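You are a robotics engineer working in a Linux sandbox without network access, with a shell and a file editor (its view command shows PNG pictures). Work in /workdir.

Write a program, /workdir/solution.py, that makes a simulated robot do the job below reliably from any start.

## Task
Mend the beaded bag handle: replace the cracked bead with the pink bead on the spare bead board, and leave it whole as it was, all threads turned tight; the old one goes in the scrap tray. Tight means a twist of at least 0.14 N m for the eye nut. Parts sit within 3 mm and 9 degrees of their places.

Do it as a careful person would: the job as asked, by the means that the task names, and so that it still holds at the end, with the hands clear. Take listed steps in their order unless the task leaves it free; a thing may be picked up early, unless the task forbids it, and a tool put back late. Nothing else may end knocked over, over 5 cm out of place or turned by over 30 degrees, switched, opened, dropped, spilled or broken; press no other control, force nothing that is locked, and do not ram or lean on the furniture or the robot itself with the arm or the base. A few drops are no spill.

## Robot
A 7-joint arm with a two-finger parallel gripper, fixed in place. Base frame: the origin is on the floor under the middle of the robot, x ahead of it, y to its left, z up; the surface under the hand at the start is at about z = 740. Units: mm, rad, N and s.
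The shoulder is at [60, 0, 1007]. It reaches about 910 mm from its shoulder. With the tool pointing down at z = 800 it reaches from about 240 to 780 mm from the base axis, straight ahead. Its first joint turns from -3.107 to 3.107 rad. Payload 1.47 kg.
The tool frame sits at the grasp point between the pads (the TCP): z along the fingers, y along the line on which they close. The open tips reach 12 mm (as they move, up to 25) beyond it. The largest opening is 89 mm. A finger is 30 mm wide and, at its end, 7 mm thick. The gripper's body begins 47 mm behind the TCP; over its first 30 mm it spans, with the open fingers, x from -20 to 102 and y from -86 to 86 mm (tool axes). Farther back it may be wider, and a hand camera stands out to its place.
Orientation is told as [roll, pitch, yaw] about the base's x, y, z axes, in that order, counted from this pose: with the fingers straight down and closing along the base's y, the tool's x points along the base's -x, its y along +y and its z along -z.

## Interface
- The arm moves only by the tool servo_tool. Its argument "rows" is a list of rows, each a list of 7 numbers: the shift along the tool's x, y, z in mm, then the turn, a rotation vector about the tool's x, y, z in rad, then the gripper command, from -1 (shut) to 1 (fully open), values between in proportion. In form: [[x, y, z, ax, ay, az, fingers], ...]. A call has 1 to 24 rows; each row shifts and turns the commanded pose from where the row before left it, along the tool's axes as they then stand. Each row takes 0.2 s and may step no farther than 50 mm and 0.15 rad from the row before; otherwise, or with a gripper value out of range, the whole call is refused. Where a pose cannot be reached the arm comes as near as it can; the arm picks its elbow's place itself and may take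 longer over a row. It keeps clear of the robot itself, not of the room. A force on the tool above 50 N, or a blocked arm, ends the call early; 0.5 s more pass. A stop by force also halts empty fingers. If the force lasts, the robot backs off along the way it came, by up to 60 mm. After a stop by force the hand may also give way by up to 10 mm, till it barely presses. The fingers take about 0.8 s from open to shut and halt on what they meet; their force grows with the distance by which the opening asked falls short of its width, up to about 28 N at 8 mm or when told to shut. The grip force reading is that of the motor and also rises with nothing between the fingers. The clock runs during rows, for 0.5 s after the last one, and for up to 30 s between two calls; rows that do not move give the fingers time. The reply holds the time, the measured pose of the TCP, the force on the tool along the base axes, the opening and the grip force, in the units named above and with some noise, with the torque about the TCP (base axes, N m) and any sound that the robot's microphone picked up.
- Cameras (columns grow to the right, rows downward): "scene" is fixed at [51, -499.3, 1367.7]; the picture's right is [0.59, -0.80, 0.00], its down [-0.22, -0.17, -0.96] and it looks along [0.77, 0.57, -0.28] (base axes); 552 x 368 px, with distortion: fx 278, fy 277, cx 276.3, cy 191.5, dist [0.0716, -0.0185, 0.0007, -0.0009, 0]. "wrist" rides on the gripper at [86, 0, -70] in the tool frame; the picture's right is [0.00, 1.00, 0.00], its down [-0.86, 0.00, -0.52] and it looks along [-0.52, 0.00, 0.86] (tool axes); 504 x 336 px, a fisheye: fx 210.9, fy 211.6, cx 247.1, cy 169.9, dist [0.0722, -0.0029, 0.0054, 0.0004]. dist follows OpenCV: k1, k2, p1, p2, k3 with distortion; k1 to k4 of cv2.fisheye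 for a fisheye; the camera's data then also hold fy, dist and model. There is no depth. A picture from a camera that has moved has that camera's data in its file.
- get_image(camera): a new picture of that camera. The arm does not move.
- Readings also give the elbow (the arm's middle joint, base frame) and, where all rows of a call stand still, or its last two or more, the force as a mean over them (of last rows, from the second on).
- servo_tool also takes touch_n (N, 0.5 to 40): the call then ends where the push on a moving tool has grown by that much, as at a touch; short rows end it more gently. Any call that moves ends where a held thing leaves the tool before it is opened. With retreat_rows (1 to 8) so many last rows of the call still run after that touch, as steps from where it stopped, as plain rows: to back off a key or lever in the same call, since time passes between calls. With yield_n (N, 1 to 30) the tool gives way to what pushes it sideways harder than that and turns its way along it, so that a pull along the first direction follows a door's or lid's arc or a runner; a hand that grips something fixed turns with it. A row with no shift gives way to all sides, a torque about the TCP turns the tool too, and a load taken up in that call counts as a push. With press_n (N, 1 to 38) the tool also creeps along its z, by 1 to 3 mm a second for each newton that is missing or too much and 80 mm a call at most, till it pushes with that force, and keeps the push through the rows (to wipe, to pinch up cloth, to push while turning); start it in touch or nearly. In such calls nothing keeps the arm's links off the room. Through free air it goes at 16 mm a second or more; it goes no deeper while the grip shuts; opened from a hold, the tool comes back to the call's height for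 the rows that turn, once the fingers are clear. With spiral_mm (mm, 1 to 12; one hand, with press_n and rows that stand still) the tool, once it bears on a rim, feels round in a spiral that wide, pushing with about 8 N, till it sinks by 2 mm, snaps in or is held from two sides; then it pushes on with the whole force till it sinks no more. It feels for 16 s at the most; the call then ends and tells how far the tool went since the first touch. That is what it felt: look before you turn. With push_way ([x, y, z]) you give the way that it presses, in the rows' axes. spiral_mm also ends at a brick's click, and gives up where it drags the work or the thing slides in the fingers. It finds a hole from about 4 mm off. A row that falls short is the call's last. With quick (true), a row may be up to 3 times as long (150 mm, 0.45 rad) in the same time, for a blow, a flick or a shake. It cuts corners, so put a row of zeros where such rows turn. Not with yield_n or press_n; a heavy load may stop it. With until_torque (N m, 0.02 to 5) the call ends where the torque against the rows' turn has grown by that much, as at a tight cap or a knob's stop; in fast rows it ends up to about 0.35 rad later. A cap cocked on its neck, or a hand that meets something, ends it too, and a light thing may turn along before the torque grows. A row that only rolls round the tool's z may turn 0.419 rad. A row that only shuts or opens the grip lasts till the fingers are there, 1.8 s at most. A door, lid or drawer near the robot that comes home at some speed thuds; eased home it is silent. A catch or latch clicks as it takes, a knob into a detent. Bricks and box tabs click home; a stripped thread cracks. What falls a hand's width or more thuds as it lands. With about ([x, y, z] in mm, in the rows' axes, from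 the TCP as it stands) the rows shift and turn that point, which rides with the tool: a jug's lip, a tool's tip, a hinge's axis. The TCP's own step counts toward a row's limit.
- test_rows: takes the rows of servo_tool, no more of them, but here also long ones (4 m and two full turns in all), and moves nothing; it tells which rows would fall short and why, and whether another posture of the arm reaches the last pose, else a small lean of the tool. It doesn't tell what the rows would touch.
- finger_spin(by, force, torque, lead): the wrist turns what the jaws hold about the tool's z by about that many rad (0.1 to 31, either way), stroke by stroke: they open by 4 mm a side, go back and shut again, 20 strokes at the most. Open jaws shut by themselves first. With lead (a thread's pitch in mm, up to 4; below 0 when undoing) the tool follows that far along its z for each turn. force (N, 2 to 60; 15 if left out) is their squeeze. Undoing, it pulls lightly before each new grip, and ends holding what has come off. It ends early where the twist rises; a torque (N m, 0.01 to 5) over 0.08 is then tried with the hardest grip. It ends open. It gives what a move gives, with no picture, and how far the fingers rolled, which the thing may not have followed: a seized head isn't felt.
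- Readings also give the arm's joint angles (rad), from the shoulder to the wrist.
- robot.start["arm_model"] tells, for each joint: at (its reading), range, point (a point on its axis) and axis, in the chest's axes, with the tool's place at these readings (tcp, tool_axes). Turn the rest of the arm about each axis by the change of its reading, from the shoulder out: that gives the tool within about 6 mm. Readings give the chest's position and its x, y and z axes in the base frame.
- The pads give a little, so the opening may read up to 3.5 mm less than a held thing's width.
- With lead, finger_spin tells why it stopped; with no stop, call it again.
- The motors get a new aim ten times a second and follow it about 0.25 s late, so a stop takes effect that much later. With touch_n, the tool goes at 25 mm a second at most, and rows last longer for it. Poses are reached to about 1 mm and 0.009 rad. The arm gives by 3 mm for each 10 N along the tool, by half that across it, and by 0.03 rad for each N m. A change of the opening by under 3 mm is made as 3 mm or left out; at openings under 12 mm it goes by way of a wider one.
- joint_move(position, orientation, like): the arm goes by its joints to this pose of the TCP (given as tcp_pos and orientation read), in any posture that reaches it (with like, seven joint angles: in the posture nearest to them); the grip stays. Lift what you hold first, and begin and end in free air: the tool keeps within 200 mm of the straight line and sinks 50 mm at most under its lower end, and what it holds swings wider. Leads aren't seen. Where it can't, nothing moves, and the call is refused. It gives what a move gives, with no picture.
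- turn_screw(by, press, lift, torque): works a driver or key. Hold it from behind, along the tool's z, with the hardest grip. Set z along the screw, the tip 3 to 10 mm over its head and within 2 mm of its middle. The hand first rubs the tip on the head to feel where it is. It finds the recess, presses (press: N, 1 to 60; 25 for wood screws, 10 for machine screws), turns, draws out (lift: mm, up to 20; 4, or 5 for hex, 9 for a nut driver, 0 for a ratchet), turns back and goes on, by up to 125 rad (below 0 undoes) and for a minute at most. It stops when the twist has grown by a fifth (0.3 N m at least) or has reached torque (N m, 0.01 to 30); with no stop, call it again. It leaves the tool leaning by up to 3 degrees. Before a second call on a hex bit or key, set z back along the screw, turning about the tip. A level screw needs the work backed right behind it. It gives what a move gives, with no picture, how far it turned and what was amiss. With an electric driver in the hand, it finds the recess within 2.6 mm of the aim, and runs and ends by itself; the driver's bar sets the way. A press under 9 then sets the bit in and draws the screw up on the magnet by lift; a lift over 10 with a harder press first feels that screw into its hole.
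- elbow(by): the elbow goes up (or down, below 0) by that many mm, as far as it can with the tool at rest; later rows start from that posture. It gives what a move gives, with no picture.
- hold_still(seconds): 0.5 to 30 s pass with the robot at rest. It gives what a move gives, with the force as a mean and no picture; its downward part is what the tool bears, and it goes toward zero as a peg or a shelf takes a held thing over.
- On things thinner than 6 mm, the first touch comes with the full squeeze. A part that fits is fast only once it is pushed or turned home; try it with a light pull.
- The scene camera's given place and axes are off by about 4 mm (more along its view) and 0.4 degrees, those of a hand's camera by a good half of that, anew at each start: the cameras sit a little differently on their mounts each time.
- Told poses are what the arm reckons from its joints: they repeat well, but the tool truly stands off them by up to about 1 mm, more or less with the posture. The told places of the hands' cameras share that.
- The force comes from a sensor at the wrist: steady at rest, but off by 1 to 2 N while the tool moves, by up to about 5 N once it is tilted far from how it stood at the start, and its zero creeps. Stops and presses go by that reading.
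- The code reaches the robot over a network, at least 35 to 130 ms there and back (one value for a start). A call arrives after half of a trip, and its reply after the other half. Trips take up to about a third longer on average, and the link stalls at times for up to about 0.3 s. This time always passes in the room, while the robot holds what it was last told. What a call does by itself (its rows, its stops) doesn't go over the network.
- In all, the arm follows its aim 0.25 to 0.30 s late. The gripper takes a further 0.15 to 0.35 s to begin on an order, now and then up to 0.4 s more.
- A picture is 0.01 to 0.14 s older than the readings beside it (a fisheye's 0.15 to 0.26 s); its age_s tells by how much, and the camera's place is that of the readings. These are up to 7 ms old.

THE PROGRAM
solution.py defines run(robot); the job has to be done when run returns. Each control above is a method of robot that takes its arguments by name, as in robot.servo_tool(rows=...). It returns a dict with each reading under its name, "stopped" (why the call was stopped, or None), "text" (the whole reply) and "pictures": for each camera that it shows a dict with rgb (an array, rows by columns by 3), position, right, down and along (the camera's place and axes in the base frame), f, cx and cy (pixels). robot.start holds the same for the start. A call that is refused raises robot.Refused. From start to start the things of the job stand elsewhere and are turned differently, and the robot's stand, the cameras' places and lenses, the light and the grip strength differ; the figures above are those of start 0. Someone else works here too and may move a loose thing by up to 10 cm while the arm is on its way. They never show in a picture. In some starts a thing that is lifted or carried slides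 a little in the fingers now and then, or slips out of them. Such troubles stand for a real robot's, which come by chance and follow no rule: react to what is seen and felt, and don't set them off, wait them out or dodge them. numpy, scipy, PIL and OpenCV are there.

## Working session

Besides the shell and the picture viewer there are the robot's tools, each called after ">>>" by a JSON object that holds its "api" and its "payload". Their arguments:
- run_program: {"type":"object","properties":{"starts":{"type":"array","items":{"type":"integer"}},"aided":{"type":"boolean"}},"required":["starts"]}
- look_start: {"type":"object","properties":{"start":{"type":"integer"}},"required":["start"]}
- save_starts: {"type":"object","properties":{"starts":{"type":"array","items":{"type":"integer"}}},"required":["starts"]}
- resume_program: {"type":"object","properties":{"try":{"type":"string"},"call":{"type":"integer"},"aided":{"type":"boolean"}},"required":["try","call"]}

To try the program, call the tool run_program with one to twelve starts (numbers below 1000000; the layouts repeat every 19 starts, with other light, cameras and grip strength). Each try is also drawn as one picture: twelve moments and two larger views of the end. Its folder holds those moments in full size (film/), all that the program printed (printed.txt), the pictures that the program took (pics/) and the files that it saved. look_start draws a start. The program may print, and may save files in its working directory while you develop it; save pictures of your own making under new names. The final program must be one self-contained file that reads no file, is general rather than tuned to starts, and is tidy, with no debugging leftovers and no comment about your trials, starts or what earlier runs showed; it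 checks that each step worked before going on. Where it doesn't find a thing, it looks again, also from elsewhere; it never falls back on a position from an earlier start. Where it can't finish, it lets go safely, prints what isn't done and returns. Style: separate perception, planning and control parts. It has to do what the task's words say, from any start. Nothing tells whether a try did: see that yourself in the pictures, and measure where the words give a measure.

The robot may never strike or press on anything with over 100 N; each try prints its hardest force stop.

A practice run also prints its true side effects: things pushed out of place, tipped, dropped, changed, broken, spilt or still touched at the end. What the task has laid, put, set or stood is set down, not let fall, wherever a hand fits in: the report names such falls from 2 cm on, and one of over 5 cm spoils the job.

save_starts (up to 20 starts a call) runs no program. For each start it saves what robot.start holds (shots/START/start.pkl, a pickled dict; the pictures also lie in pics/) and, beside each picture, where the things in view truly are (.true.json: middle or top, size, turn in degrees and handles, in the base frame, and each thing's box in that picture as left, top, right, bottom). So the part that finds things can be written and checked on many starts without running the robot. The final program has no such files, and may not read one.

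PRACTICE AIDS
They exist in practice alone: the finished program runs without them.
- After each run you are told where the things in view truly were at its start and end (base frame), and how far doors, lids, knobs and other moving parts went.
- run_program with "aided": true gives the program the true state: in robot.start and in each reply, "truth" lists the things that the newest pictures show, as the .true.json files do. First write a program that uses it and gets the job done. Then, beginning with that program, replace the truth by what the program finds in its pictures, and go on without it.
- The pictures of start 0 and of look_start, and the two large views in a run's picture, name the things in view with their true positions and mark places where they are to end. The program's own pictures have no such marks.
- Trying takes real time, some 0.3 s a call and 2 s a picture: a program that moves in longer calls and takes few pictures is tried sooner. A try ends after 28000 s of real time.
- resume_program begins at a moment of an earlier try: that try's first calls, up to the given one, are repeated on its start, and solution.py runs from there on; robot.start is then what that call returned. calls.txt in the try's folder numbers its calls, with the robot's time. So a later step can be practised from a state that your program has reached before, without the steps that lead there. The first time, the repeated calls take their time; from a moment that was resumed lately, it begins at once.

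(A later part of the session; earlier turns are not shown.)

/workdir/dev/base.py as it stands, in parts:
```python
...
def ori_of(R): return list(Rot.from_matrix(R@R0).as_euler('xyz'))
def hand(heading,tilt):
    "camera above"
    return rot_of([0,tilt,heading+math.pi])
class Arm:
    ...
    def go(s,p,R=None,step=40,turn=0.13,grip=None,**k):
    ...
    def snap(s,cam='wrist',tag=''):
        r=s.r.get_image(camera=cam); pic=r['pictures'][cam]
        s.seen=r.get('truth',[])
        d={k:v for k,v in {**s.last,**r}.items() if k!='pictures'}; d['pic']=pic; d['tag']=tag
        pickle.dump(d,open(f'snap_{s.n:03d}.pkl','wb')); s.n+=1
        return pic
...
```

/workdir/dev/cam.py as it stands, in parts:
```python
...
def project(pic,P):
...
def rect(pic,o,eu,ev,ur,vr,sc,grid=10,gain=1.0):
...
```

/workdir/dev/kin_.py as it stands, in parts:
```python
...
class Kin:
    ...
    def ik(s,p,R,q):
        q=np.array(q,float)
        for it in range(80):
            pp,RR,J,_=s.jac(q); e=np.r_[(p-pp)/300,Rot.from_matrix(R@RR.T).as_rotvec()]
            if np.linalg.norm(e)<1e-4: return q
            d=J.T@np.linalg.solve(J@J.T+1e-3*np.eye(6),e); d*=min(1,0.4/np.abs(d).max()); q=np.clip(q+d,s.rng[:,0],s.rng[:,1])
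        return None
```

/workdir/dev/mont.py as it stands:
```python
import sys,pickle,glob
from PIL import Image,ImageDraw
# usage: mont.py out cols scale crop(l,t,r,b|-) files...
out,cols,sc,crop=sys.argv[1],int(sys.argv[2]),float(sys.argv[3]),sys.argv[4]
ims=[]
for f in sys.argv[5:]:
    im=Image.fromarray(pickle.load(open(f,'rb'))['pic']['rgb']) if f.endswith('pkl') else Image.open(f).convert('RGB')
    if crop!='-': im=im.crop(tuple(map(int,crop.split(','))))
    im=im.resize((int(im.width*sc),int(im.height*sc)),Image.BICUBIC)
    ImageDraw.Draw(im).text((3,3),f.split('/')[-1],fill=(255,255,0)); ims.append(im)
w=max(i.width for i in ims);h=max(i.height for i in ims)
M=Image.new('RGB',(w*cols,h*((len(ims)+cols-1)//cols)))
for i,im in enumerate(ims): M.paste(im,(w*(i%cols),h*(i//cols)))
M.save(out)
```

>>> {"api": "resume_program", "payload": {"try": "005_start0", "call": 2, "aided": true}}

```text
start 0: the program ran to its end; ended at 948 s after 555 calls; force stops 0; side effects: none; picture: runs/011_start0/film.png
truly, at the start (base frame, mm): teal bead middle [650.0, 250.0, 789.0], turned -90.0 degrees; pink bead middle [742.0, 227.0, 752.0], turned 34.0 degrees; cream bead middle [650.0, 250.0, 848.0], turned -90.0 degrees; pink bead middle [650.0, 250.0, 885.0], turned -90.0 degrees; teal bead middle [650.0, 250.0, 907.0], turned -90.0 degrees; eye nut middle [650.0, 250.0, 935.0], turned -90.0 degrees; cracked bead middle [650.0, 250.0, 811.0], turned -90.0 degrees; scrap tray top [758.0, 93.0, 744.0], turned -176.0 degrees; red bead middle [660.0, 80.0, 764.0], turned -90.0 degrees; blue bead middle [660.0, -40.0, 762.0], turned -90.0 degrees
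truly, at the end (base frame, mm): teal bead middle [650.0, 250.0, 789.0], turned -94.0 degrees; pink bead middle [742.0, 227.0, 752.0], turned 34.0 degrees; cream bead middle [650.0, 250.0, 848.0], turned -94.0 degrees; pink bead middle [650.0, 250.0, 885.0], turned -95.0 degrees; teal bead middle [650.0, 250.0, 907.0], turned -96.0 degrees; eye nut middle [650.0, 250.0, 935.0], turned -31.0 degrees; cracked bead middle [650.0, 250.0, 811.0], turned -94.0 degrees; scrap tray top [758.0, 93.0, 744.0], turned -176.0 degrees; red bead middle [660.0, 80.0, 764.0], turned -90.0 degrees; scrap tray middle [758.0, 93.0, 752.0], turned -176.0 degrees; spare bead board middle [660.0, 20.0, 751.0], turned -90.0 degrees; bead tray middle [690.0, 490.0, 746.0], turned -90.0 degrees; leaflet middle [967.0, 307.0, 873.0], turned -92.0 degrees; blue bead middle [660.0, -40.0, 762.0], turned -90.0 degrees
loosen [-0.05, -0.03, -0.02, -0.02, -0.02, -0.01, -0.01, -0.01] 5.9
[(10, -2.11), (11, -2.37), (12, -0.41)]
touch [650.5, 249.9, 966.7] [0.0, 0.003, -1.578] [-0.6, -0.2, 0.4] 5.9 stopped in row 10: the force on the tool changed by as much as was asked; the commanded pose now lies on the row's line, as far along as the tool got  
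seat [([650.0, 250.0, 941.0], 90.0)]
snug 12 -1.754 -0.1 [([650.0, 250.0, 935.0], 79.0)]
[(76, 0.09), (71, 0.14), (66, 0.16), (62, 0.2), (58, 0.23)]
tight [([650.0, 250.0, 935.0], 59.0)]
loosen [-0.21, -0.17, -0.13, -0.11, -0.07, -0.07, -0.06, -0.04] 5.9
[(10, -2.22), (11, -1.88), (12, -0.72)]
touch [650.0, 249.9, 966.6] [0.0, 0.004, -1.613] [-0.2, -0.4, 0.6] 5.9 stopped in row 11: the force on the tool changed by as much as was asked; the commanded pose now lies on the row's line, as far along as the tool got  
seat [([650.0, 250.0, 941.0], -92.0)]
snug 11 1.524 -0.02 [([650.0, 250.0, 935.0], -93.0)]
[(83, 0.08), (78, 0.09), (74, 0.12), (69, 0.13), (65, 0.16), (60, 0.18), (56, 0.23)]
tight [([650.0, 250.0, 935.0], -123.0)]
loosen [-0.2, -0.15, -0.12, -0.09, -0.1, -0.06, -0.04, -0.03] 5.9
[(10, -2.2), (11, -2.2), (12, -0.61)]
touch [649.9, 250.7, 967.1] [0.005, 0.003, -2.646] [-1.3, -0.6, 1.0] 5.9 stopped in row 11: the force on the tool changed by as much as was asked; the commanded pose now lies on the row's line, as far along as the tool got  
seat [([649.0, 250.0, 941.0], 28.0)]
snug 12 -2.824 -0.07 [([650.0, 250.0, 935.0], 18.0)]
[(14, 0.09), (10, 0.12), (5, 0.15), (0, 0.2), (176, 0.22), (172, 0.26), (167, 0.31), (163, 0.34), (158, 0.38), (153, 0.4), (149, 0.45), (144, 0.44), (140, 0.42), (135, 0.46), (131, 0.41), (126, 0.42), (121, 0.4), (117, 0.38), (112, 0.36), (108, 0.34), (103, 0.33), (98, 0.28), (94, 0.28), (89, 0.24), (84, 0.18), (80, 0.16)]
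tight [([650.0, 250.0, 935.0], -31.0)]
```

```bash
cd /workdir; cat > dev/e9.py <<'E'
def run(robot):
    import io,contextlib
    with contextlib.redirect_stdout(io.StringIO()): collect(robot)
def collect(robot):
    a=Arm(robot); k=Kin(robot.start); T=robot.start['truth']
    rod=np.array([t['centre'] for t in T if t['name']=='eye nut'][0])[:2]
    sp=np.array([t['centre'] for t in T if t['name']=='pink bead' and t['centre'][2]<770][0])[:2]
    def over(xy,zc,h,tilt):
        R=hand(h,tilt); return np.array([xy[0],xy[1],zc])-R@np.array([86,0,-70.]),R
    ph=math.atan2(rod[1],rod[0]); A=math.radians(47.5)
    p,R=over(rod+[8,-6],1140,ph,0.26); q=k.ik(p,R,[ph,0.3,0,1.5,0,1.2,0])
    a.last=robot.joint_move(position=list(p),orientation=ori_of(R),like=list(q)); a.snap(tag='survey')
    a.go(*over(rod+[2,-2],1110,ph-0.9,A)); a.snap(tag='stack')
    a.go(*over(rod+[-90,-30],1110,ph-0.9,A)); a.snap(tag='side')
    ps=math.atan2(sp[1],sp[0])
    a.go(*over(sp+[3,2],1110,ps-0.8,A)); a.snap(tag='spare high')
    a.go(*over(rod+[-150,0],1110,ph-0.9,A))
    a.go(*over(rod+[-130,0],930,ph-0.5,A+0.1)); a.snap(tag='crack')
E
cat dev/base.py dev/kin_.py dev/e9.py > solution.py
```

```text
(no output)
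```

>>> {"api": "run_program", "payload": {"starts": [4,7,10,11,13,14,16], "aided": true}}

```text
start 4: the program ran to its end; ended at 11 s after 11 calls; force stops 0; side effects: none; picture: runs/012_start4/film.png
truly, at the start (base frame, mm): teal bead middle [600.0, 250.0, 789.0], turned -90.0 degrees; pink bead middle [547.0, 252.0, 752.0], turned -139.0 degrees; cream bead middle [600.0, 250.0, 848.0], turned -90.0 degrees; pink bead middle [600.0, 250.0, 885.0], turned -90.0 degrees; teal bead middle [600.0, 250.0, 907.0], turned -90.0 degrees; eye nut middle [600.0, 250.0, 935.0], turned -90.0 degrees; cracked bead middle [600.0, 250.0, 811.0], turned -90.0 degrees; scrap tray top [720.0, 20.0, 744.0], turned -90.0 degrees
truly, at the end (base frame, mm): teal bead middle [600.0, 250.0, 789.0], turned -90.0 degrees; pink bead middle [547.0, 252.0, 752.0], turned -139.0 degrees; spacer bead middle [600.0, 250.0, 827.0], turned -90.0 degrees; cream bead middle [600.0, 250.0, 848.0], turned -90.0 degrees; spacer bead middle [600.0, 250.0, 868.0], turned -90.0 degrees; pink bead middle [600.0, 250.0, 885.0], turned -90.0 degrees; teal bead middle [600.0, 250.0, 907.0], turned -90.0 degrees; eye nut middle [600.0, 250.0, 935.0], turned -90.0 degrees; cracked bead middle [600.0, 250.0, 811.0], turned -90.0 degrees; scrap tray top [720.0, 20.0, 744.0], turned -90.0 degrees; handle rod middle [600.0, 250.0, 839.0], turned -90.0 degrees; red bead middle [610.0, 80.0, 764.0], turned -90.0 degrees; spare bead board middle [610.0, 20.0, 751.0], turned -90.0 degrees; bead tray middle [640.0, 490.0, 746.0], turned -90.0 degrees; blue bead middle [610.0, -40.0, 762.0], turned -90.0 degrees; scrap tray middle [720.0, 20.0, 752.0], turned -90.0 degrees

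start 7: the program ran to its end; ended at 12 s after 11 calls; force stops 0; side effects: none; picture: runs/012_start7/film.png
truly, at the start (base frame, mm): teal bead middle [650.0, 250.0, 789.0], turned -90.0 degrees; pink bead middle [670.0, 151.0, 752.0], turned -32.0 degrees; cream bead middle [650.0, 250.0, 848.0], turned -90.0 degrees; pink bead middle [650.0, 250.0, 885.0], turned -90.0 degrees; teal bead middle [650.0, 250.0, 907.0], turned -90.0 degrees; eye nut middle [650.0, 250.0, 935.0], turned -90.0 degrees; cracked bead middle [650.0, 250.0, 811.0], turned -90.0 degrees; scrap tray top [770.0, 20.0, 744.0], turned -90.0 degrees
truly, at the end (base frame, mm): teal bead middle [650.0, 250.0, 789.0], turned -90.0 degrees; pink bead middle [670.0, 151.0, 752.0], turned -32.0 degrees; spacer bead middle [650.0, 250.0, 827.0], turned -90.0 degrees; cream bead middle [650.0, 250.0, 848.0], turned -90.0 degrees; spacer bead middle [650.0, 250.0, 868.0], turned -90.0 degrees; pink bead middle [650.0, 250.0, 885.0], turned -90.0 degrees; teal bead middle [650.0, 250.0, 907.0], turned -90.0 degrees; eye nut middle [650.0, 250.0, 935.0], turned -90.0 degrees; cracked bead middle [650.0, 250.0, 811.0], turned -90.0 degrees; scrap tray top [770.0, 20.0, 744.0], turned -90.0 degrees; handle rod middle [650.0, 250.0, 839.0], turned -90.0 degrees; red bead middle [660.0, 80.0, 764.0], turned -90.0 degrees; spare bead board middle [660.0, 20.0, 751.0], turned -90.0 degrees; bead tray middle [690.0, 490.0, 746.0], turned -90.0 degrees; blue bead middle [660.0, -40.0, 762.0], turned -90.0 degrees; scrap tray middle [770.0, 20.0, 752.0], turned -90.0 degrees

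start 10: the program ran to its end; ended at 12 s after 11 calls; force stops 0; side effects: none; picture: runs/012_start10/film.png
truly, at the start (base frame, mm): pink bead middle [774.0, 99.0, 752.0], turned 29.0 degrees; cream bead middle [700.0, 150.0, 848.0], turned -90.0 degrees; pink bead middle [700.0, 150.0, 885.0], turned -90.0 degrees; teal bead middle [700.0, 150.0, 907.0], turned -90.0 degrees; eye nut middle [700.0, 150.0, 935.0], turned -90.0 degrees; cracked bead middle [700.0, 150.0, 811.0], turned -90.0 degrees; scrap tray top [820.0, -80.0, 744.0], turned -90.0 degrees
truly, at the end (base frame, mm): teal bead middle [700.0, 150.0, 789.0], turned -90.0 degrees; pink bead middle [774.0, 99.0, 752.0], turned 29.0 degrees; spacer bead middle [700.0, 150.0, 827.0], turned -90.0 degrees; cream bead middle [700.0, 150.0, 848.0], turned -90.0 degrees; spacer bead middle [700.0, 150.0, 868.0], turned -90.0 degrees; pink bead middle [700.0, 150.0, 885.0], turned -90.0 degrees; teal bead middle [700.0, 150.0, 907.0], turned -90.0 degrees; eye nut middle [700.0, 150.0, 935.0], turned -90.0 degrees; cracked bead middle [700.0, 150.0, 811.0], turned -90.0 degrees; scrap tray top [820.0, -80.0, 744.0], turned -90.0 degrees; handle rod middle [700.0, 150.0, 839.0], turned -90.0 degrees; red bead middle [710.0, -20.0, 764.0], turned -90.0 degrees; spare bead board middle [710.0, -80.0, 751.0], turned -90.0 degrees; bead tray middle [740.0, 390.0, 746.0], turned -90.0 degrees; blue bead middle [710.0, -140.0, 762.0], turned -90.0 degrees; scrap tray middle [820.0, -80.0, 752.0], turned -90.0 degrees

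start 11: the program ran to its end; ended at 11 s after 11 calls; force stops 0; side effects: none; picture: runs/012_start11/film.png
truly, at the start (base frame, mm): teal bead middle [600.0, 250.0, 789.0], turned -90.0 degrees; pink bead middle [515.0, 241.0, 752.0], turned -165.0 degrees; cream bead middle [600.0, 250.0, 848.0], turned -90.0 degrees; pink bead middle [600.0, 250.0, 885.0], turned -90.0 degrees; teal bead middle [600.0, 250.0, 907.0], turned -90.0 degrees; eye nut middle [600.0, 250.0, 935.0], turned -90.0 degrees; cracked bead middle [600.0, 250.0, 811.0], turned -90.0 degrees; scrap tray top [720.0, 20.0, 744.0], turned -90.0 degrees; red bead middle [610.0, 80.0, 764.0], turned -90.0 degrees; spare bead board middle [610.0, 20.0, 751.0], turned -90.0 degrees
truly, at the end (base frame, mm): teal bead middle [600.0, 250.0, 789.0], turned -90.0 degrees; pink bead middle [515.0, 241.0, 752.0], turned -165.0 degrees; spacer bead middle [600.0, 250.0, 827.0], turned -90.0 degrees; cream bead middle [600.0, 250.0, 848.0], turned -90.0 degrees; spacer bead middle [600.0, 250.0, 868.0], turned -90.0 degrees; pink bead middle [600.0, 250.0, 885.0], turned -90.0 degrees; teal bead middle [600.0, 250.0, 907.0], turned -90.0 degrees; eye nut middle [600.0, 250.0, 935.0], turned -90.0 degrees; cracked bead middle [600.0, 250.0, 811.0], turned -90.0 degrees; scrap tray top [720.0, 20.0, 744.0], turned -90.0 degrees; handle rod middle [600.0, 250.0, 839.0], turned -90.0 degrees; red bead middle [610.0, 80.0, 764.0], turned -90.0 degrees; spare bead board middle [610.0, 20.0, 751.0], turned -90.0 degrees; bead tray middle [640.0, 490.0, 746.0], turned -90.0 degrees; blue bead middle [610.0, -40.0, 762.0], turned -90.0 degrees; scrap tray middle [720.0, 20.0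, 752.0], turned -90.0 degrees

start 13: the program ran to its end; ended at 12 s after 11 calls; force stops 0; side effects: none; picture: runs/012_start13/film.png
truly, at the start (base frame, mm): teal bead middle [600.0, 300.0, 789.0], turned -90.0 degrees; pink bead middle [612.0, 195.0, 752.0], turned -44.0 degrees; cream bead middle [600.0, 300.0, 848.0], turned -90.0 degrees; pink bead middle [600.0, 300.0, 885.0], turned -90.0 degrees; teal bead middle [600.0, 300.0, 907.0], turned -90.0 degrees; eye nut middle [600.0, 300.0, 935.0], turned -90.0 degrees; cracked bead middle [600.0, 300.0, 811.0], turned -90.0 degrees; scrap tray top [508.0, 266.0, 744.0], turned -75.0 degrees
truly, at the end (base frame, mm): teal bead middle [600.0, 300.0, 789.0], turned -90.0 degrees; pink bead middle [612.0, 195.0, 752.0], turned -44.0 degrees; spacer bead middle [600.0, 300.0, 827.0], turned -90.0 degrees; cream bead middle [600.0, 300.0, 848.0], turned -90.0 degrees; spacer bead middle [600.0, 300.0, 868.0], turned -90.0 degrees; pink bead middle [600.0, 300.0, 885.0], turned -90.0 degrees; teal bead middle [600.0, 300.0, 907.0], turned -90.0 degrees; eye nut middle [600.0, 300.0, 935.0], turned -90.0 degrees; cracked bead middle [600.0, 300.0, 811.0], turned -90.0 degrees; scrap tray top [508.0, 266.0, 744.0], turned -75.0 degrees; scrap tray middle [508.0, 266.0, 752.0], turned -75.0 degrees; handle rod middle [600.0, 300.0, 839.0], turned -90.0 degrees; red bead middle [610.0, 130.0, 764.0], turned -90.0 degrees; spare bead board middle [610.0, 70.0, 751.0], turned -90.0 degrees; bead tray middle [640.0, 540.0, 746.0], turned -90.0 degrees; blue bead middle [610.0, 10.0, 762.0], turned -90.0 degrees

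start 14: the program ran to its end; ended at 14 s after 11 calls; force stops 0; side effects: none; picture: runs/012_start14/film.png
truly, at the start (base frame, mm): teal bead middle [566.0, -424.0, 789.0], turned -135.0 degrees; pink bead middle [403.0, -504.0, 752.0], turned 151.0 degrees; cream bead middle [566.0, -424.0, 848.0], turned -135.0 degrees; pink bead middle [566.0, -424.0, 885.0], turned -135.0 degrees; teal bead middle [566.0, -424.0, 907.0], turned -135.0 degrees; eye nut middle [566.0, -424.0, 935.0], turned -135.0 degrees; cracked bead middle [566.0, -424.0, 811.0], turned -135.0 degrees; scrap tray top [508.0, -637.0, 744.0], turned 61.0 degrees; red bead middle [452.0, -552.0, 764.0], turned -135.0 degrees
truly, at the end (base frame, mm): teal bead middle [566.0, -424.0, 789.0], turned -135.0 degrees; pink bead middle [403.0, -504.0, 752.0], turned 151.0 degrees; spacer bead middle [566.0, -424.0, 827.0], turned -135.0 degrees; cream bead middle [566.0, -424.0, 848.0], turned -135.0 degrees; spacer bead middle [566.0, -424.0, 868.0], turned -135.0 degrees; pink bead middle [566.0, -424.0, 885.0], turned -135.0 degrees; teal bead middle [566.0, -424.0, 907.0], turned -135.0 degrees; eye nut middle [566.0, -424.0, 935.0], turned -135.0 degrees; cracked bead middle [566.0, -424.0, 811.0], turned -135.0 degrees; scrap tray top [508.0, -637.0, 744.0], turned 61.0 degrees; handle rod middle [566.0, -424.0, 839.0], turned -135.0 degrees; red bead middle [452.0, -552.0, 764.0], turned -135.0 degrees; spare bead board middle [410.0, -594.0, 751.0], turned -135.0 degrees; blue bead middle [368.0, -636.0, 762.0], turned -135.0 degrees; scrap tray middle [508.0, -637.0, 752.0], turned 61.0 degrees; bead tray middle [764.0, -283.0, 746.0], turned -135.0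 degrees

start 16: the program ran to its end; ended at 14 s after 11 calls; force stops 0; side effects: none; picture: runs/012_start16/film.png
truly, at the start (base frame, mm): teal bead middle [600.0, 200.0, 789.0], turned -90.0 degrees; pink bead middle [590.0, 104.0, 753.0], turned -57.0 degrees; cream bead middle [600.0, 200.0, 848.0], turned -90.0 degrees; pink bead middle [600.0, 200.0, 885.0], turned -90.0 degrees; teal bead middle [600.0, 200.0, 907.0], turned -90.0 degrees; eye nut middle [600.0, 200.0, 935.0], turned -90.0 degrees; cracked bead middle [600.0, 200.0, 811.0], turned -90.0 degrees; scrap tray top [720.0, -30.0, 744.0], turned -90.0 degrees
truly, at the end (base frame, mm): teal bead middle [600.0, 200.0, 789.0], turned -90.0 degrees; pink bead middle [590.0, 104.0, 753.0], turned -57.0 degrees; spacer bead middle [600.0, 200.0, 827.0], turned -90.0 degrees; cream bead middle [600.0, 200.0, 848.0], turned -90.0 degrees; spacer bead middle [600.0, 200.0, 868.0], turned -90.0 degrees; pink bead middle [600.0, 200.0, 885.0], turned -90.0 degrees; teal bead middle [600.0, 200.0, 907.0], turned -90.0 degrees; eye nut middle [600.0, 200.0, 935.0], turned -90.0 degrees; cracked bead middle [600.0, 200.0, 811.0], turned -90.0 degrees; scrap tray top [720.0, -30.0, 744.0], turned -90.0 degrees; red bead middle [518.0, 105.0, 764.0], turned -51.0 degrees; handle rod middle [600.0, 200.0, 839.0], turned -90.0 degrees; spare bead board middle [555.0, 58.0, 751.0], turned -51.0 degrees; blue bead middle [593.0, 11.0, 762.0], turned -51.0 degrees; bead tray middle [640.0, 440.0, 746.0], turned -90.0 degrees; scrap tray middle [720.0, -30.0, 752.0], turned -90.0 degrees
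```

```bash
cd /workdir; python3 dev/mont.py /tmp/m.png 3 1.2 - runs/012_start{4,7,11,13,14,16}/snap_000.pkl; python3 dev/mont.py /tmp/m2.png 7 4 215,130,280,200 runs/012_start{4,7,10,11,13,14,16}/snap_004.pkl; python3 dev/mont.py /tmp/m3.png 7 4 215,200,280,262 runs/012_start{4,7,10,11,13,14,16}/snap_001.pkl runs/012_start{4,7,10,11,13,14,16}/snap_003.pkl; python3 -c "
from PIL import Image
a=Image.open('/tmp/m2.png');b=Image.open('/tmp/m3.png');M=Image.new('RGB',(a.width,a.height+b.height));M.paste(a,(0,0));M.paste(b,(0,a.height));M.save('/tmp/m2.png')"
```

```text
(no output)
```

View /tmp/m.png

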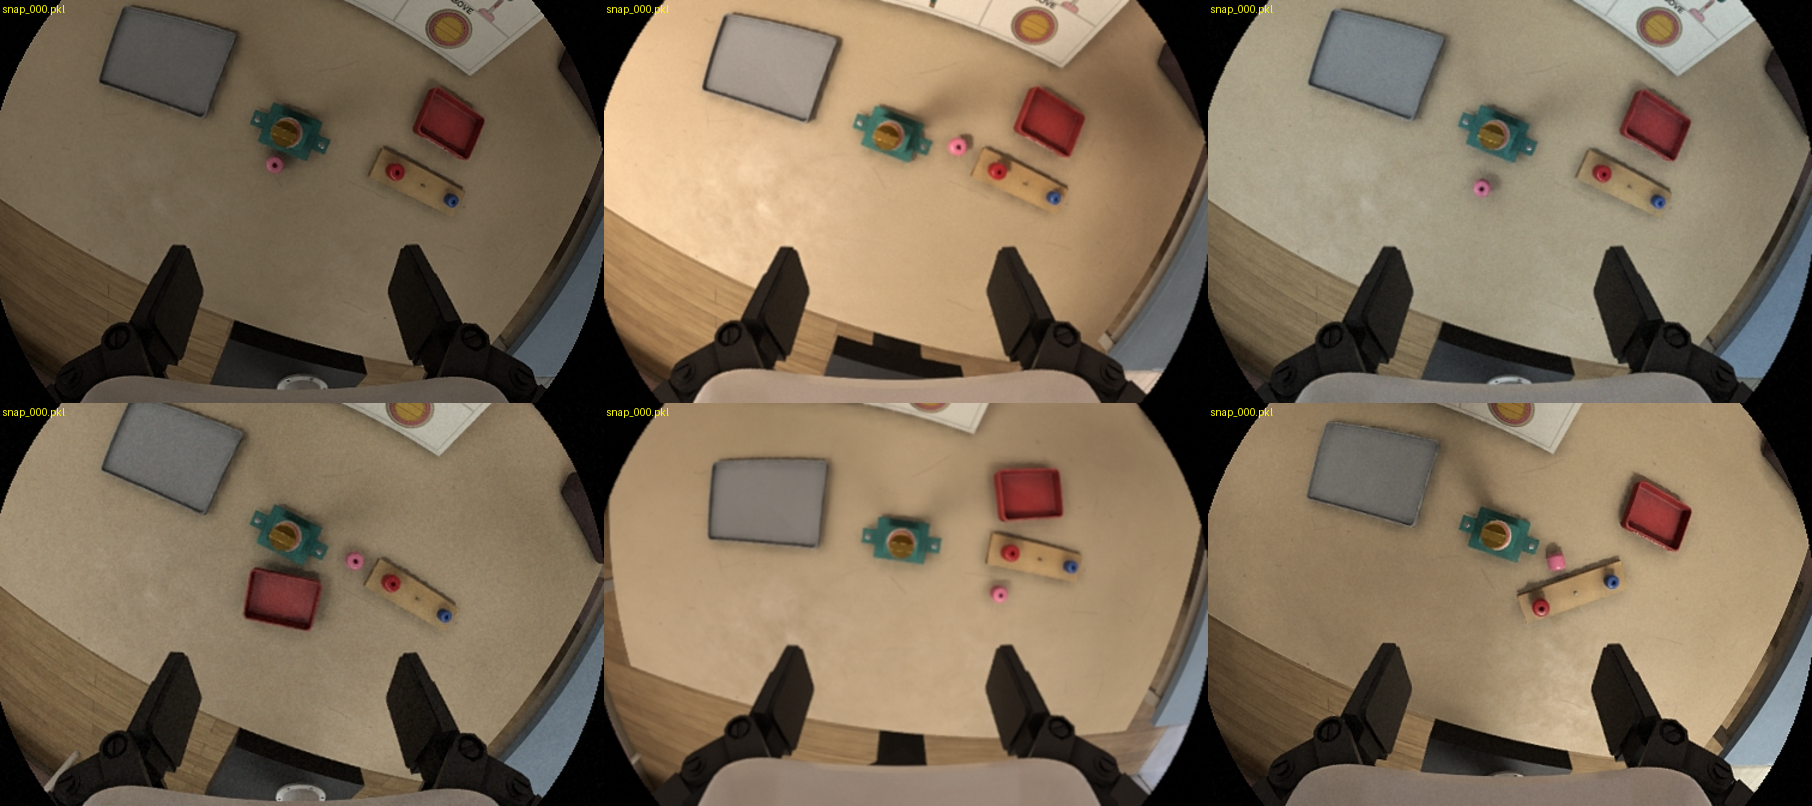

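View /tmp/m2.png

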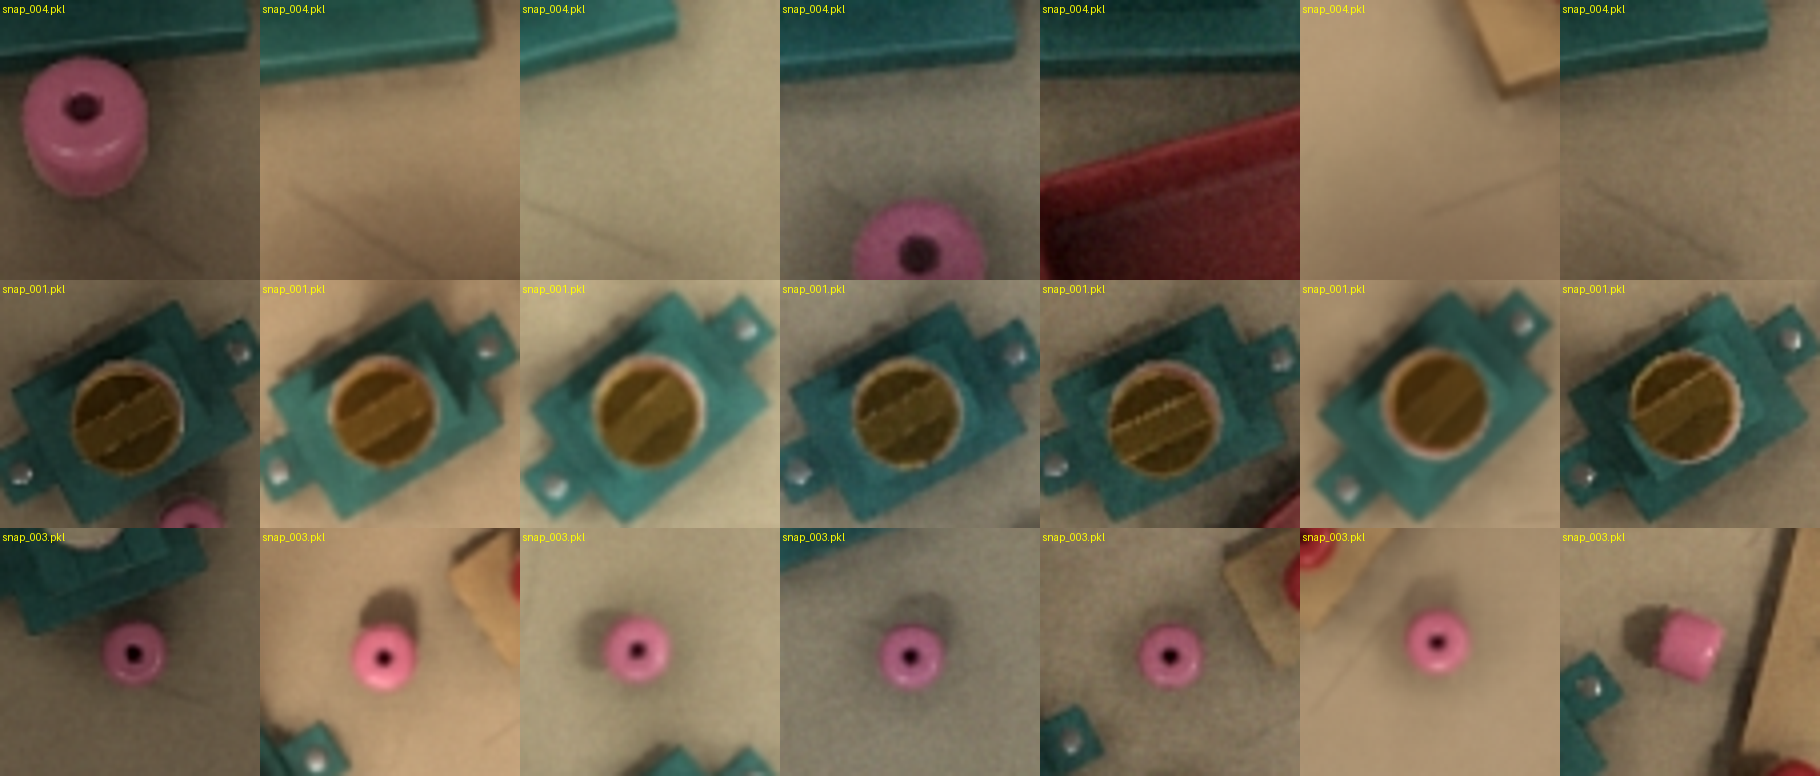

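```bash
cd /workdir; cat > /tmp/c.py <<'E'
import sys,glob; sys.path.insert(0,'dev')
from cam import *
np.set_printoptions(precision=2,suppress=True,linewidth=220)
def chroma(rgb):
    f=np.log(cv2.GaussianBlur(rgb.astype(np.float32),(0,0),0.7)+6)
    return np.dstack([f[...,0]-f[...,1],f[...,2]-f[...,1],f.mean(2)])
def samp(pic,C,P):
    m=project(pic,np.array(P,float)).astype(np.float32).reshape(1,-1,2); return cv2.remap(C,m[...,0],m[...,1],cv2.INTER_LINEAR)[0]
def ring(c,r,z):
    t=np.linspace(0,6.28,16); return np.c_[c[0]+r*np.cos(t),c[1]+r*np.sin(t),0*t+z]
def rng(v): return f"[{np.percentile(v[:,0],15):.2f},{np.percentile(v[:,0],85):.2f}|{np.percentile(v[:,1],15):.2f},{np.percentile(v[:,1],85):.2f}|{np.median(v[:,2]):.2f}]"
for st in (4,7,10,11,13,14,16):
    d=pickle.load(open(f'runs/012_start{st}/snap_000.pkl','rb')); pic=d['pic']; C=chroma(pic['rgb'])
    T={t['name']:t for t in d['truth'] if 'centre' in t and (t['name']!='pink bead' or t['centre'][2]<770)}
    J=T['eye nut']['centre']; tb=np.vstack([samp(pic,C,ring(J,r,740)) for r in (90,120,150,180)]); t0=np.median(tb,0)
    o=[f'{st} table {t0}',rng(tb-t0)]
    for n,r,z in (('pink bead',8,764),('red bead',8,776),('blue bead',6,772),('scrap tray',25,744),('bead tray',50,744),('spare bead board',15,752),('eye nut',6,940)):
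        if n in T: o.append(n[:5]+rng(samp(pic,C,ring(T[n]['centre'],r,z))-t0))
    o.append('jig'+rng(samp(pic,C,ring(J,30,760))-t0))
    d=pickle.load(open(f'runs/012_start{st}/snap_004.pkl','rb')); p2=d['pic']; C2=chroma(p2['rgb']); v=p2['position'][:2]-np.array(J[:2]); v/=np.linalg.norm(v)
    o.append('cream'+rng(samp(p2,C2,[[*(J[:2]+v*16),z] for z in range(840,858,2)])-t0))
    print(' '.join(o))
d=pickle.load(open('runs/008_start0/snap_044.pkl','rb')); t0=np.median(samp(d['pic'],chroma(d['pic']['rgb']),ring([650,250],110,740)),0); print(t0)
for i in (1,8,15,22,29,36,43):
    d=pickle.load(open(f'runs/008_start0/snap_{i:03d}.pkl','rb')); pic=d['pic']; C=chroma(pic['rgb'])
    o=[]
    for t in d['truth']:
        if 'centre' in t and t['centre'][2]<770 and np.hypot(*(pic['position'][:2]-t['centre'][:2]))<(70 if i>1 else 120) and 'tray' not in t['name']:
            o.append(t['name'][:5]+rng(samp(pic,C,ring(t['centre'],t['size'][0]*0.33,t['foot_top_z'][1]))-t0))
    print(i,*o)
for i in (5,12,19,26,27,20,13):
    d=pickle.load(open(f'runs/008_start0/snap_{i:03d}.pkl','rb')); C=chroma(d['pic']['rgb']); t=np.linspace(0,6.28,20); r=11 if i in(19,20) else 14
    print(d['tag'],rng(C[(231+r*np.sin(t)).astype(int),(245+r*np.cos(t)).astype(int)]-t0))
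E
python3 /tmp/c.py; python3 dev/mont.py /tmp/m2.png 7 4 215,45,280,115 runs/012_start{4,7,10,11,13,14,16}/snap_004.pkl
python3 - <<'E'
import sys; sys.path.insert(0,'/workdir/dev')
from cam import *; from PIL import Image
d=pickle.load(open('/workdir/runs/012_start14/snap_000.pkl','rb'))
ims=[]
for st,k in ((14,0),(10,0)):
    d=pickle.load(open(f'/workdir/runs/012_start{st}/snap_000.pkl','rb')); J=[t for t in d['truth'] if t['name']=='eye nut'][0]; y=np.radians(J['yaw'])
    for z in (745,755): ims.append(rect(d['pic'],np.array([*J['centre'][:2],z]),np.array([np.cos(y),np.sin(y),0]),np.array([np.sin(y),-np.cos(y),0]),(-75,75),(-50,50),3))
a=np.hstack(ims); b=np.array(Image.open('/tmp/m2.png'))[:,:a.shape[1]]; Image.fromarray(np.vstack([a,b])).save('/tmp/m2.png')
E
```

```text
4 table [ 0.13 -0.24  4.58] [-0.01,0.01|-0.02,0.02|-0.00] pink [0.34,0.47|0.31,0.40|-0.09] red b[0.67,1.20|0.14,0.34|-0.68] blue [-0.44,-0.23|0.49,0.70|-0.49] scrap[0.77,0.86|0.17,0.20|-0.63] bead [-0.11,-0.10|0.18,0.19|-0.12] spare[0.06,0.09|-0.16,-0.12|-0.04] eye n[0.13,0.19|-0.67,-0.48|-0.75] jig[-0.73,-0.38|0.07,0.14|-0.79] cream[-0.03,-0.01|-0.00,0.01|0.25]
7 table [ 0.18 -0.27  5.12] [-0.01,0.01|-0.02,0.03|0.00] pink [0.38,0.44|0.31,0.39|-0.08] red b[0.68,1.12|0.01,0.30|-0.82] blue [-0.43,-0.06|0.28,0.69|-0.61] scrap[0.82,0.88|0.15,0.18|-0.90] bead [-0.11,-0.10|0.18,0.19|-0.04] spare[0.07,0.11|-0.19,-0.15|-0.21] eye n[0.13,0.23|-0.87,-0.51|-0.69] jig[-0.63,-0.24|0.03,0.13|-0.72] cream[-0.03,-0.02|-0.02,-0.00|-0.02]
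10 table [ 0.09 -0.22  5.03] [-0.01,0.01|-0.02,0.01|0.00] pink [0.35,0.49|0.29,0.37|-0.07] red b[0.48,1.15|0.02,0.29|-0.53] blue [-0.38,-0.10|0.31,0.62|-0.39] scrap[0.70,0.80|0.14,0.18|-0.61] bead [-0.11,-0.10|0.17,0.18|-0.19] spare[0.06,0.08|-0.16,-0.12|-0.04] eye n[0.09,0.18|-0.65,-0.47|-0.70] jig[-0.64,-0.42|0.04,0.12|-0.67] cream[-0.03,0.05|-0.13,-0.01|0.19]
11 table [ 0.06 -0.16  5.  ] [-0.01,0.01|-0.01,0.02|0.00] pink [0.39,0.46|0.34,0.39|-0.03] red b[0.81,1.11|0.16,0.31|-0.69] blue [-0.41,-0.23|0.49,0.65|-0.46] scrap[0.71,0.79|0.17,0.21|-0.68] bead [-0.12,-0.11|0.18,0.19|-0.11] spare[0.06,0.09|-0.15,-0.12|-0.08] eye n[0.13,0.19|-0.72,-0.53|-0.71] jig[-0.68,-0.32|0.04,0.15|-0.77] cream[-0.04,-0.02|-0.01,-0.00|0.03]
13 table [ 0.12 -0.21  4.79] [-0.01,0.02|-0.03,0.11|0.00] pink [0.35,0.44|0.32,0.38|0.03] red b[0.75,1.11|0.15,0.28|-0.67] blue [-0.43,-0.27|0.51,0.66|-0.45] scrap[0.55,0.62|0.16,0.19|-0.48] bead [-0.11,-0.10|0.17,0.19|-0.06] spare[0.06,0.08|-0.16,-0.12|-0.02] eye n[0.14,0.22|-0.88,-0.57|-0.74] jig[-0.75,-0.27|-0.01,0.14|-0.68] cream[-0.03,-0.01|-0.01,-0.00|0.14]
14 table [ 0.15 -0.24  5.02] [-0.01,0.01|-0.02,0.02|0.00] pink [0.23,0.47|0.20,0.40|-0.02] red b[0.46,1.16|-0.02,0.30|-0.59] blue [-0.43,-0.03|0.22,0.69|-0.44] scrap[0.75,0.87|0.17,0.19|-0.75] bead [-0.10,-0.09|0.17,0.18|-0.17] spare[0.06,0.09|-0.17,-0.12|-0.10] eye n[0.14,0.26|-0.89,-0.56|-0.78] jig[-0.68,-0.35|0.07,0.14|-0.73] cream[-0.04,-0.03|-0.02,-0.00|-0.00]
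16 table [ 0.14 -0.25  4.85] [-0.02,0.02|-0.02,0.03|0.00] pink [0.25,0.47|0.25,0.41|0.10] red b[0.31,0.89|0.09,0.28|-0.27] blue [-0.45,-0.12|0.30,0.71|-0.18] scrap[0.68,0.77|0.18,0.21|-0.40] bead [-0.12,-0.11|0.18,0.19|-0.16] spare[0.03,0.06|-0.09,-0.07|0.14] eye n[0.08,0.16|-0.63,-0.21|-0.64] jig[-0.68,-0.22|0.01,0.15|-0.54] cream[-0.04,-0.03|-0.03,-0.01|0.18]
[ 0.16 -0.21  4.79]
1 eye n[-0.01,0.31|-0.72,-0.03|-0.81]
8 teal [-0.89,-0.54|0.13,0.16|-0.42]
15 pink [0.47,0.53|0.37,0.39|-0.28] teal [-0.36,0.02|0.07,0.17|-1.14]
22 space[0.09,0.18|-0.60,-0.35|-0.59] pink [-0.05,0.49|0.11,0.41|-1.24]
29 cream[-0.00,0.02|-0.02,0.00|-0.20] teal [-0.86,-0.36|0.13,0.16|-0.56]
36 space[0.10,0.18|-0.57,-0.35|-0.59] cream[-0.04,0.03|0.00,0.12|0.13] pink [0.41,0.49|0.36,0.41|0.02] teal [-0.85,-0.19|0.14,0.17|-0.38]
43 space[0.01,0.17|-0.66,-0.04|-0.35] eye n[-0.02,0.09|-0.23,0.14|-1.23] crack[0.42,0.51|0.34,0.40|-0.22]
lift teal [-0.78,-0.44|0.04,0.12|-1.85]
lift pink [0.47,0.52|0.30,0.37|-1.08]
lift spacer [0.18,0.26|-0.86,-0.62|-1.32]
lift cream [-0.03,0.01|-0.03,0.01|-0.40]
set cream [0.00,0.05|-0.04,0.00|-0.70]
set spacer [0.15,0.23|-0.83,-0.55|-1.30]
set pink [0.47,0.56|0.30,0.34|-1.15]
```

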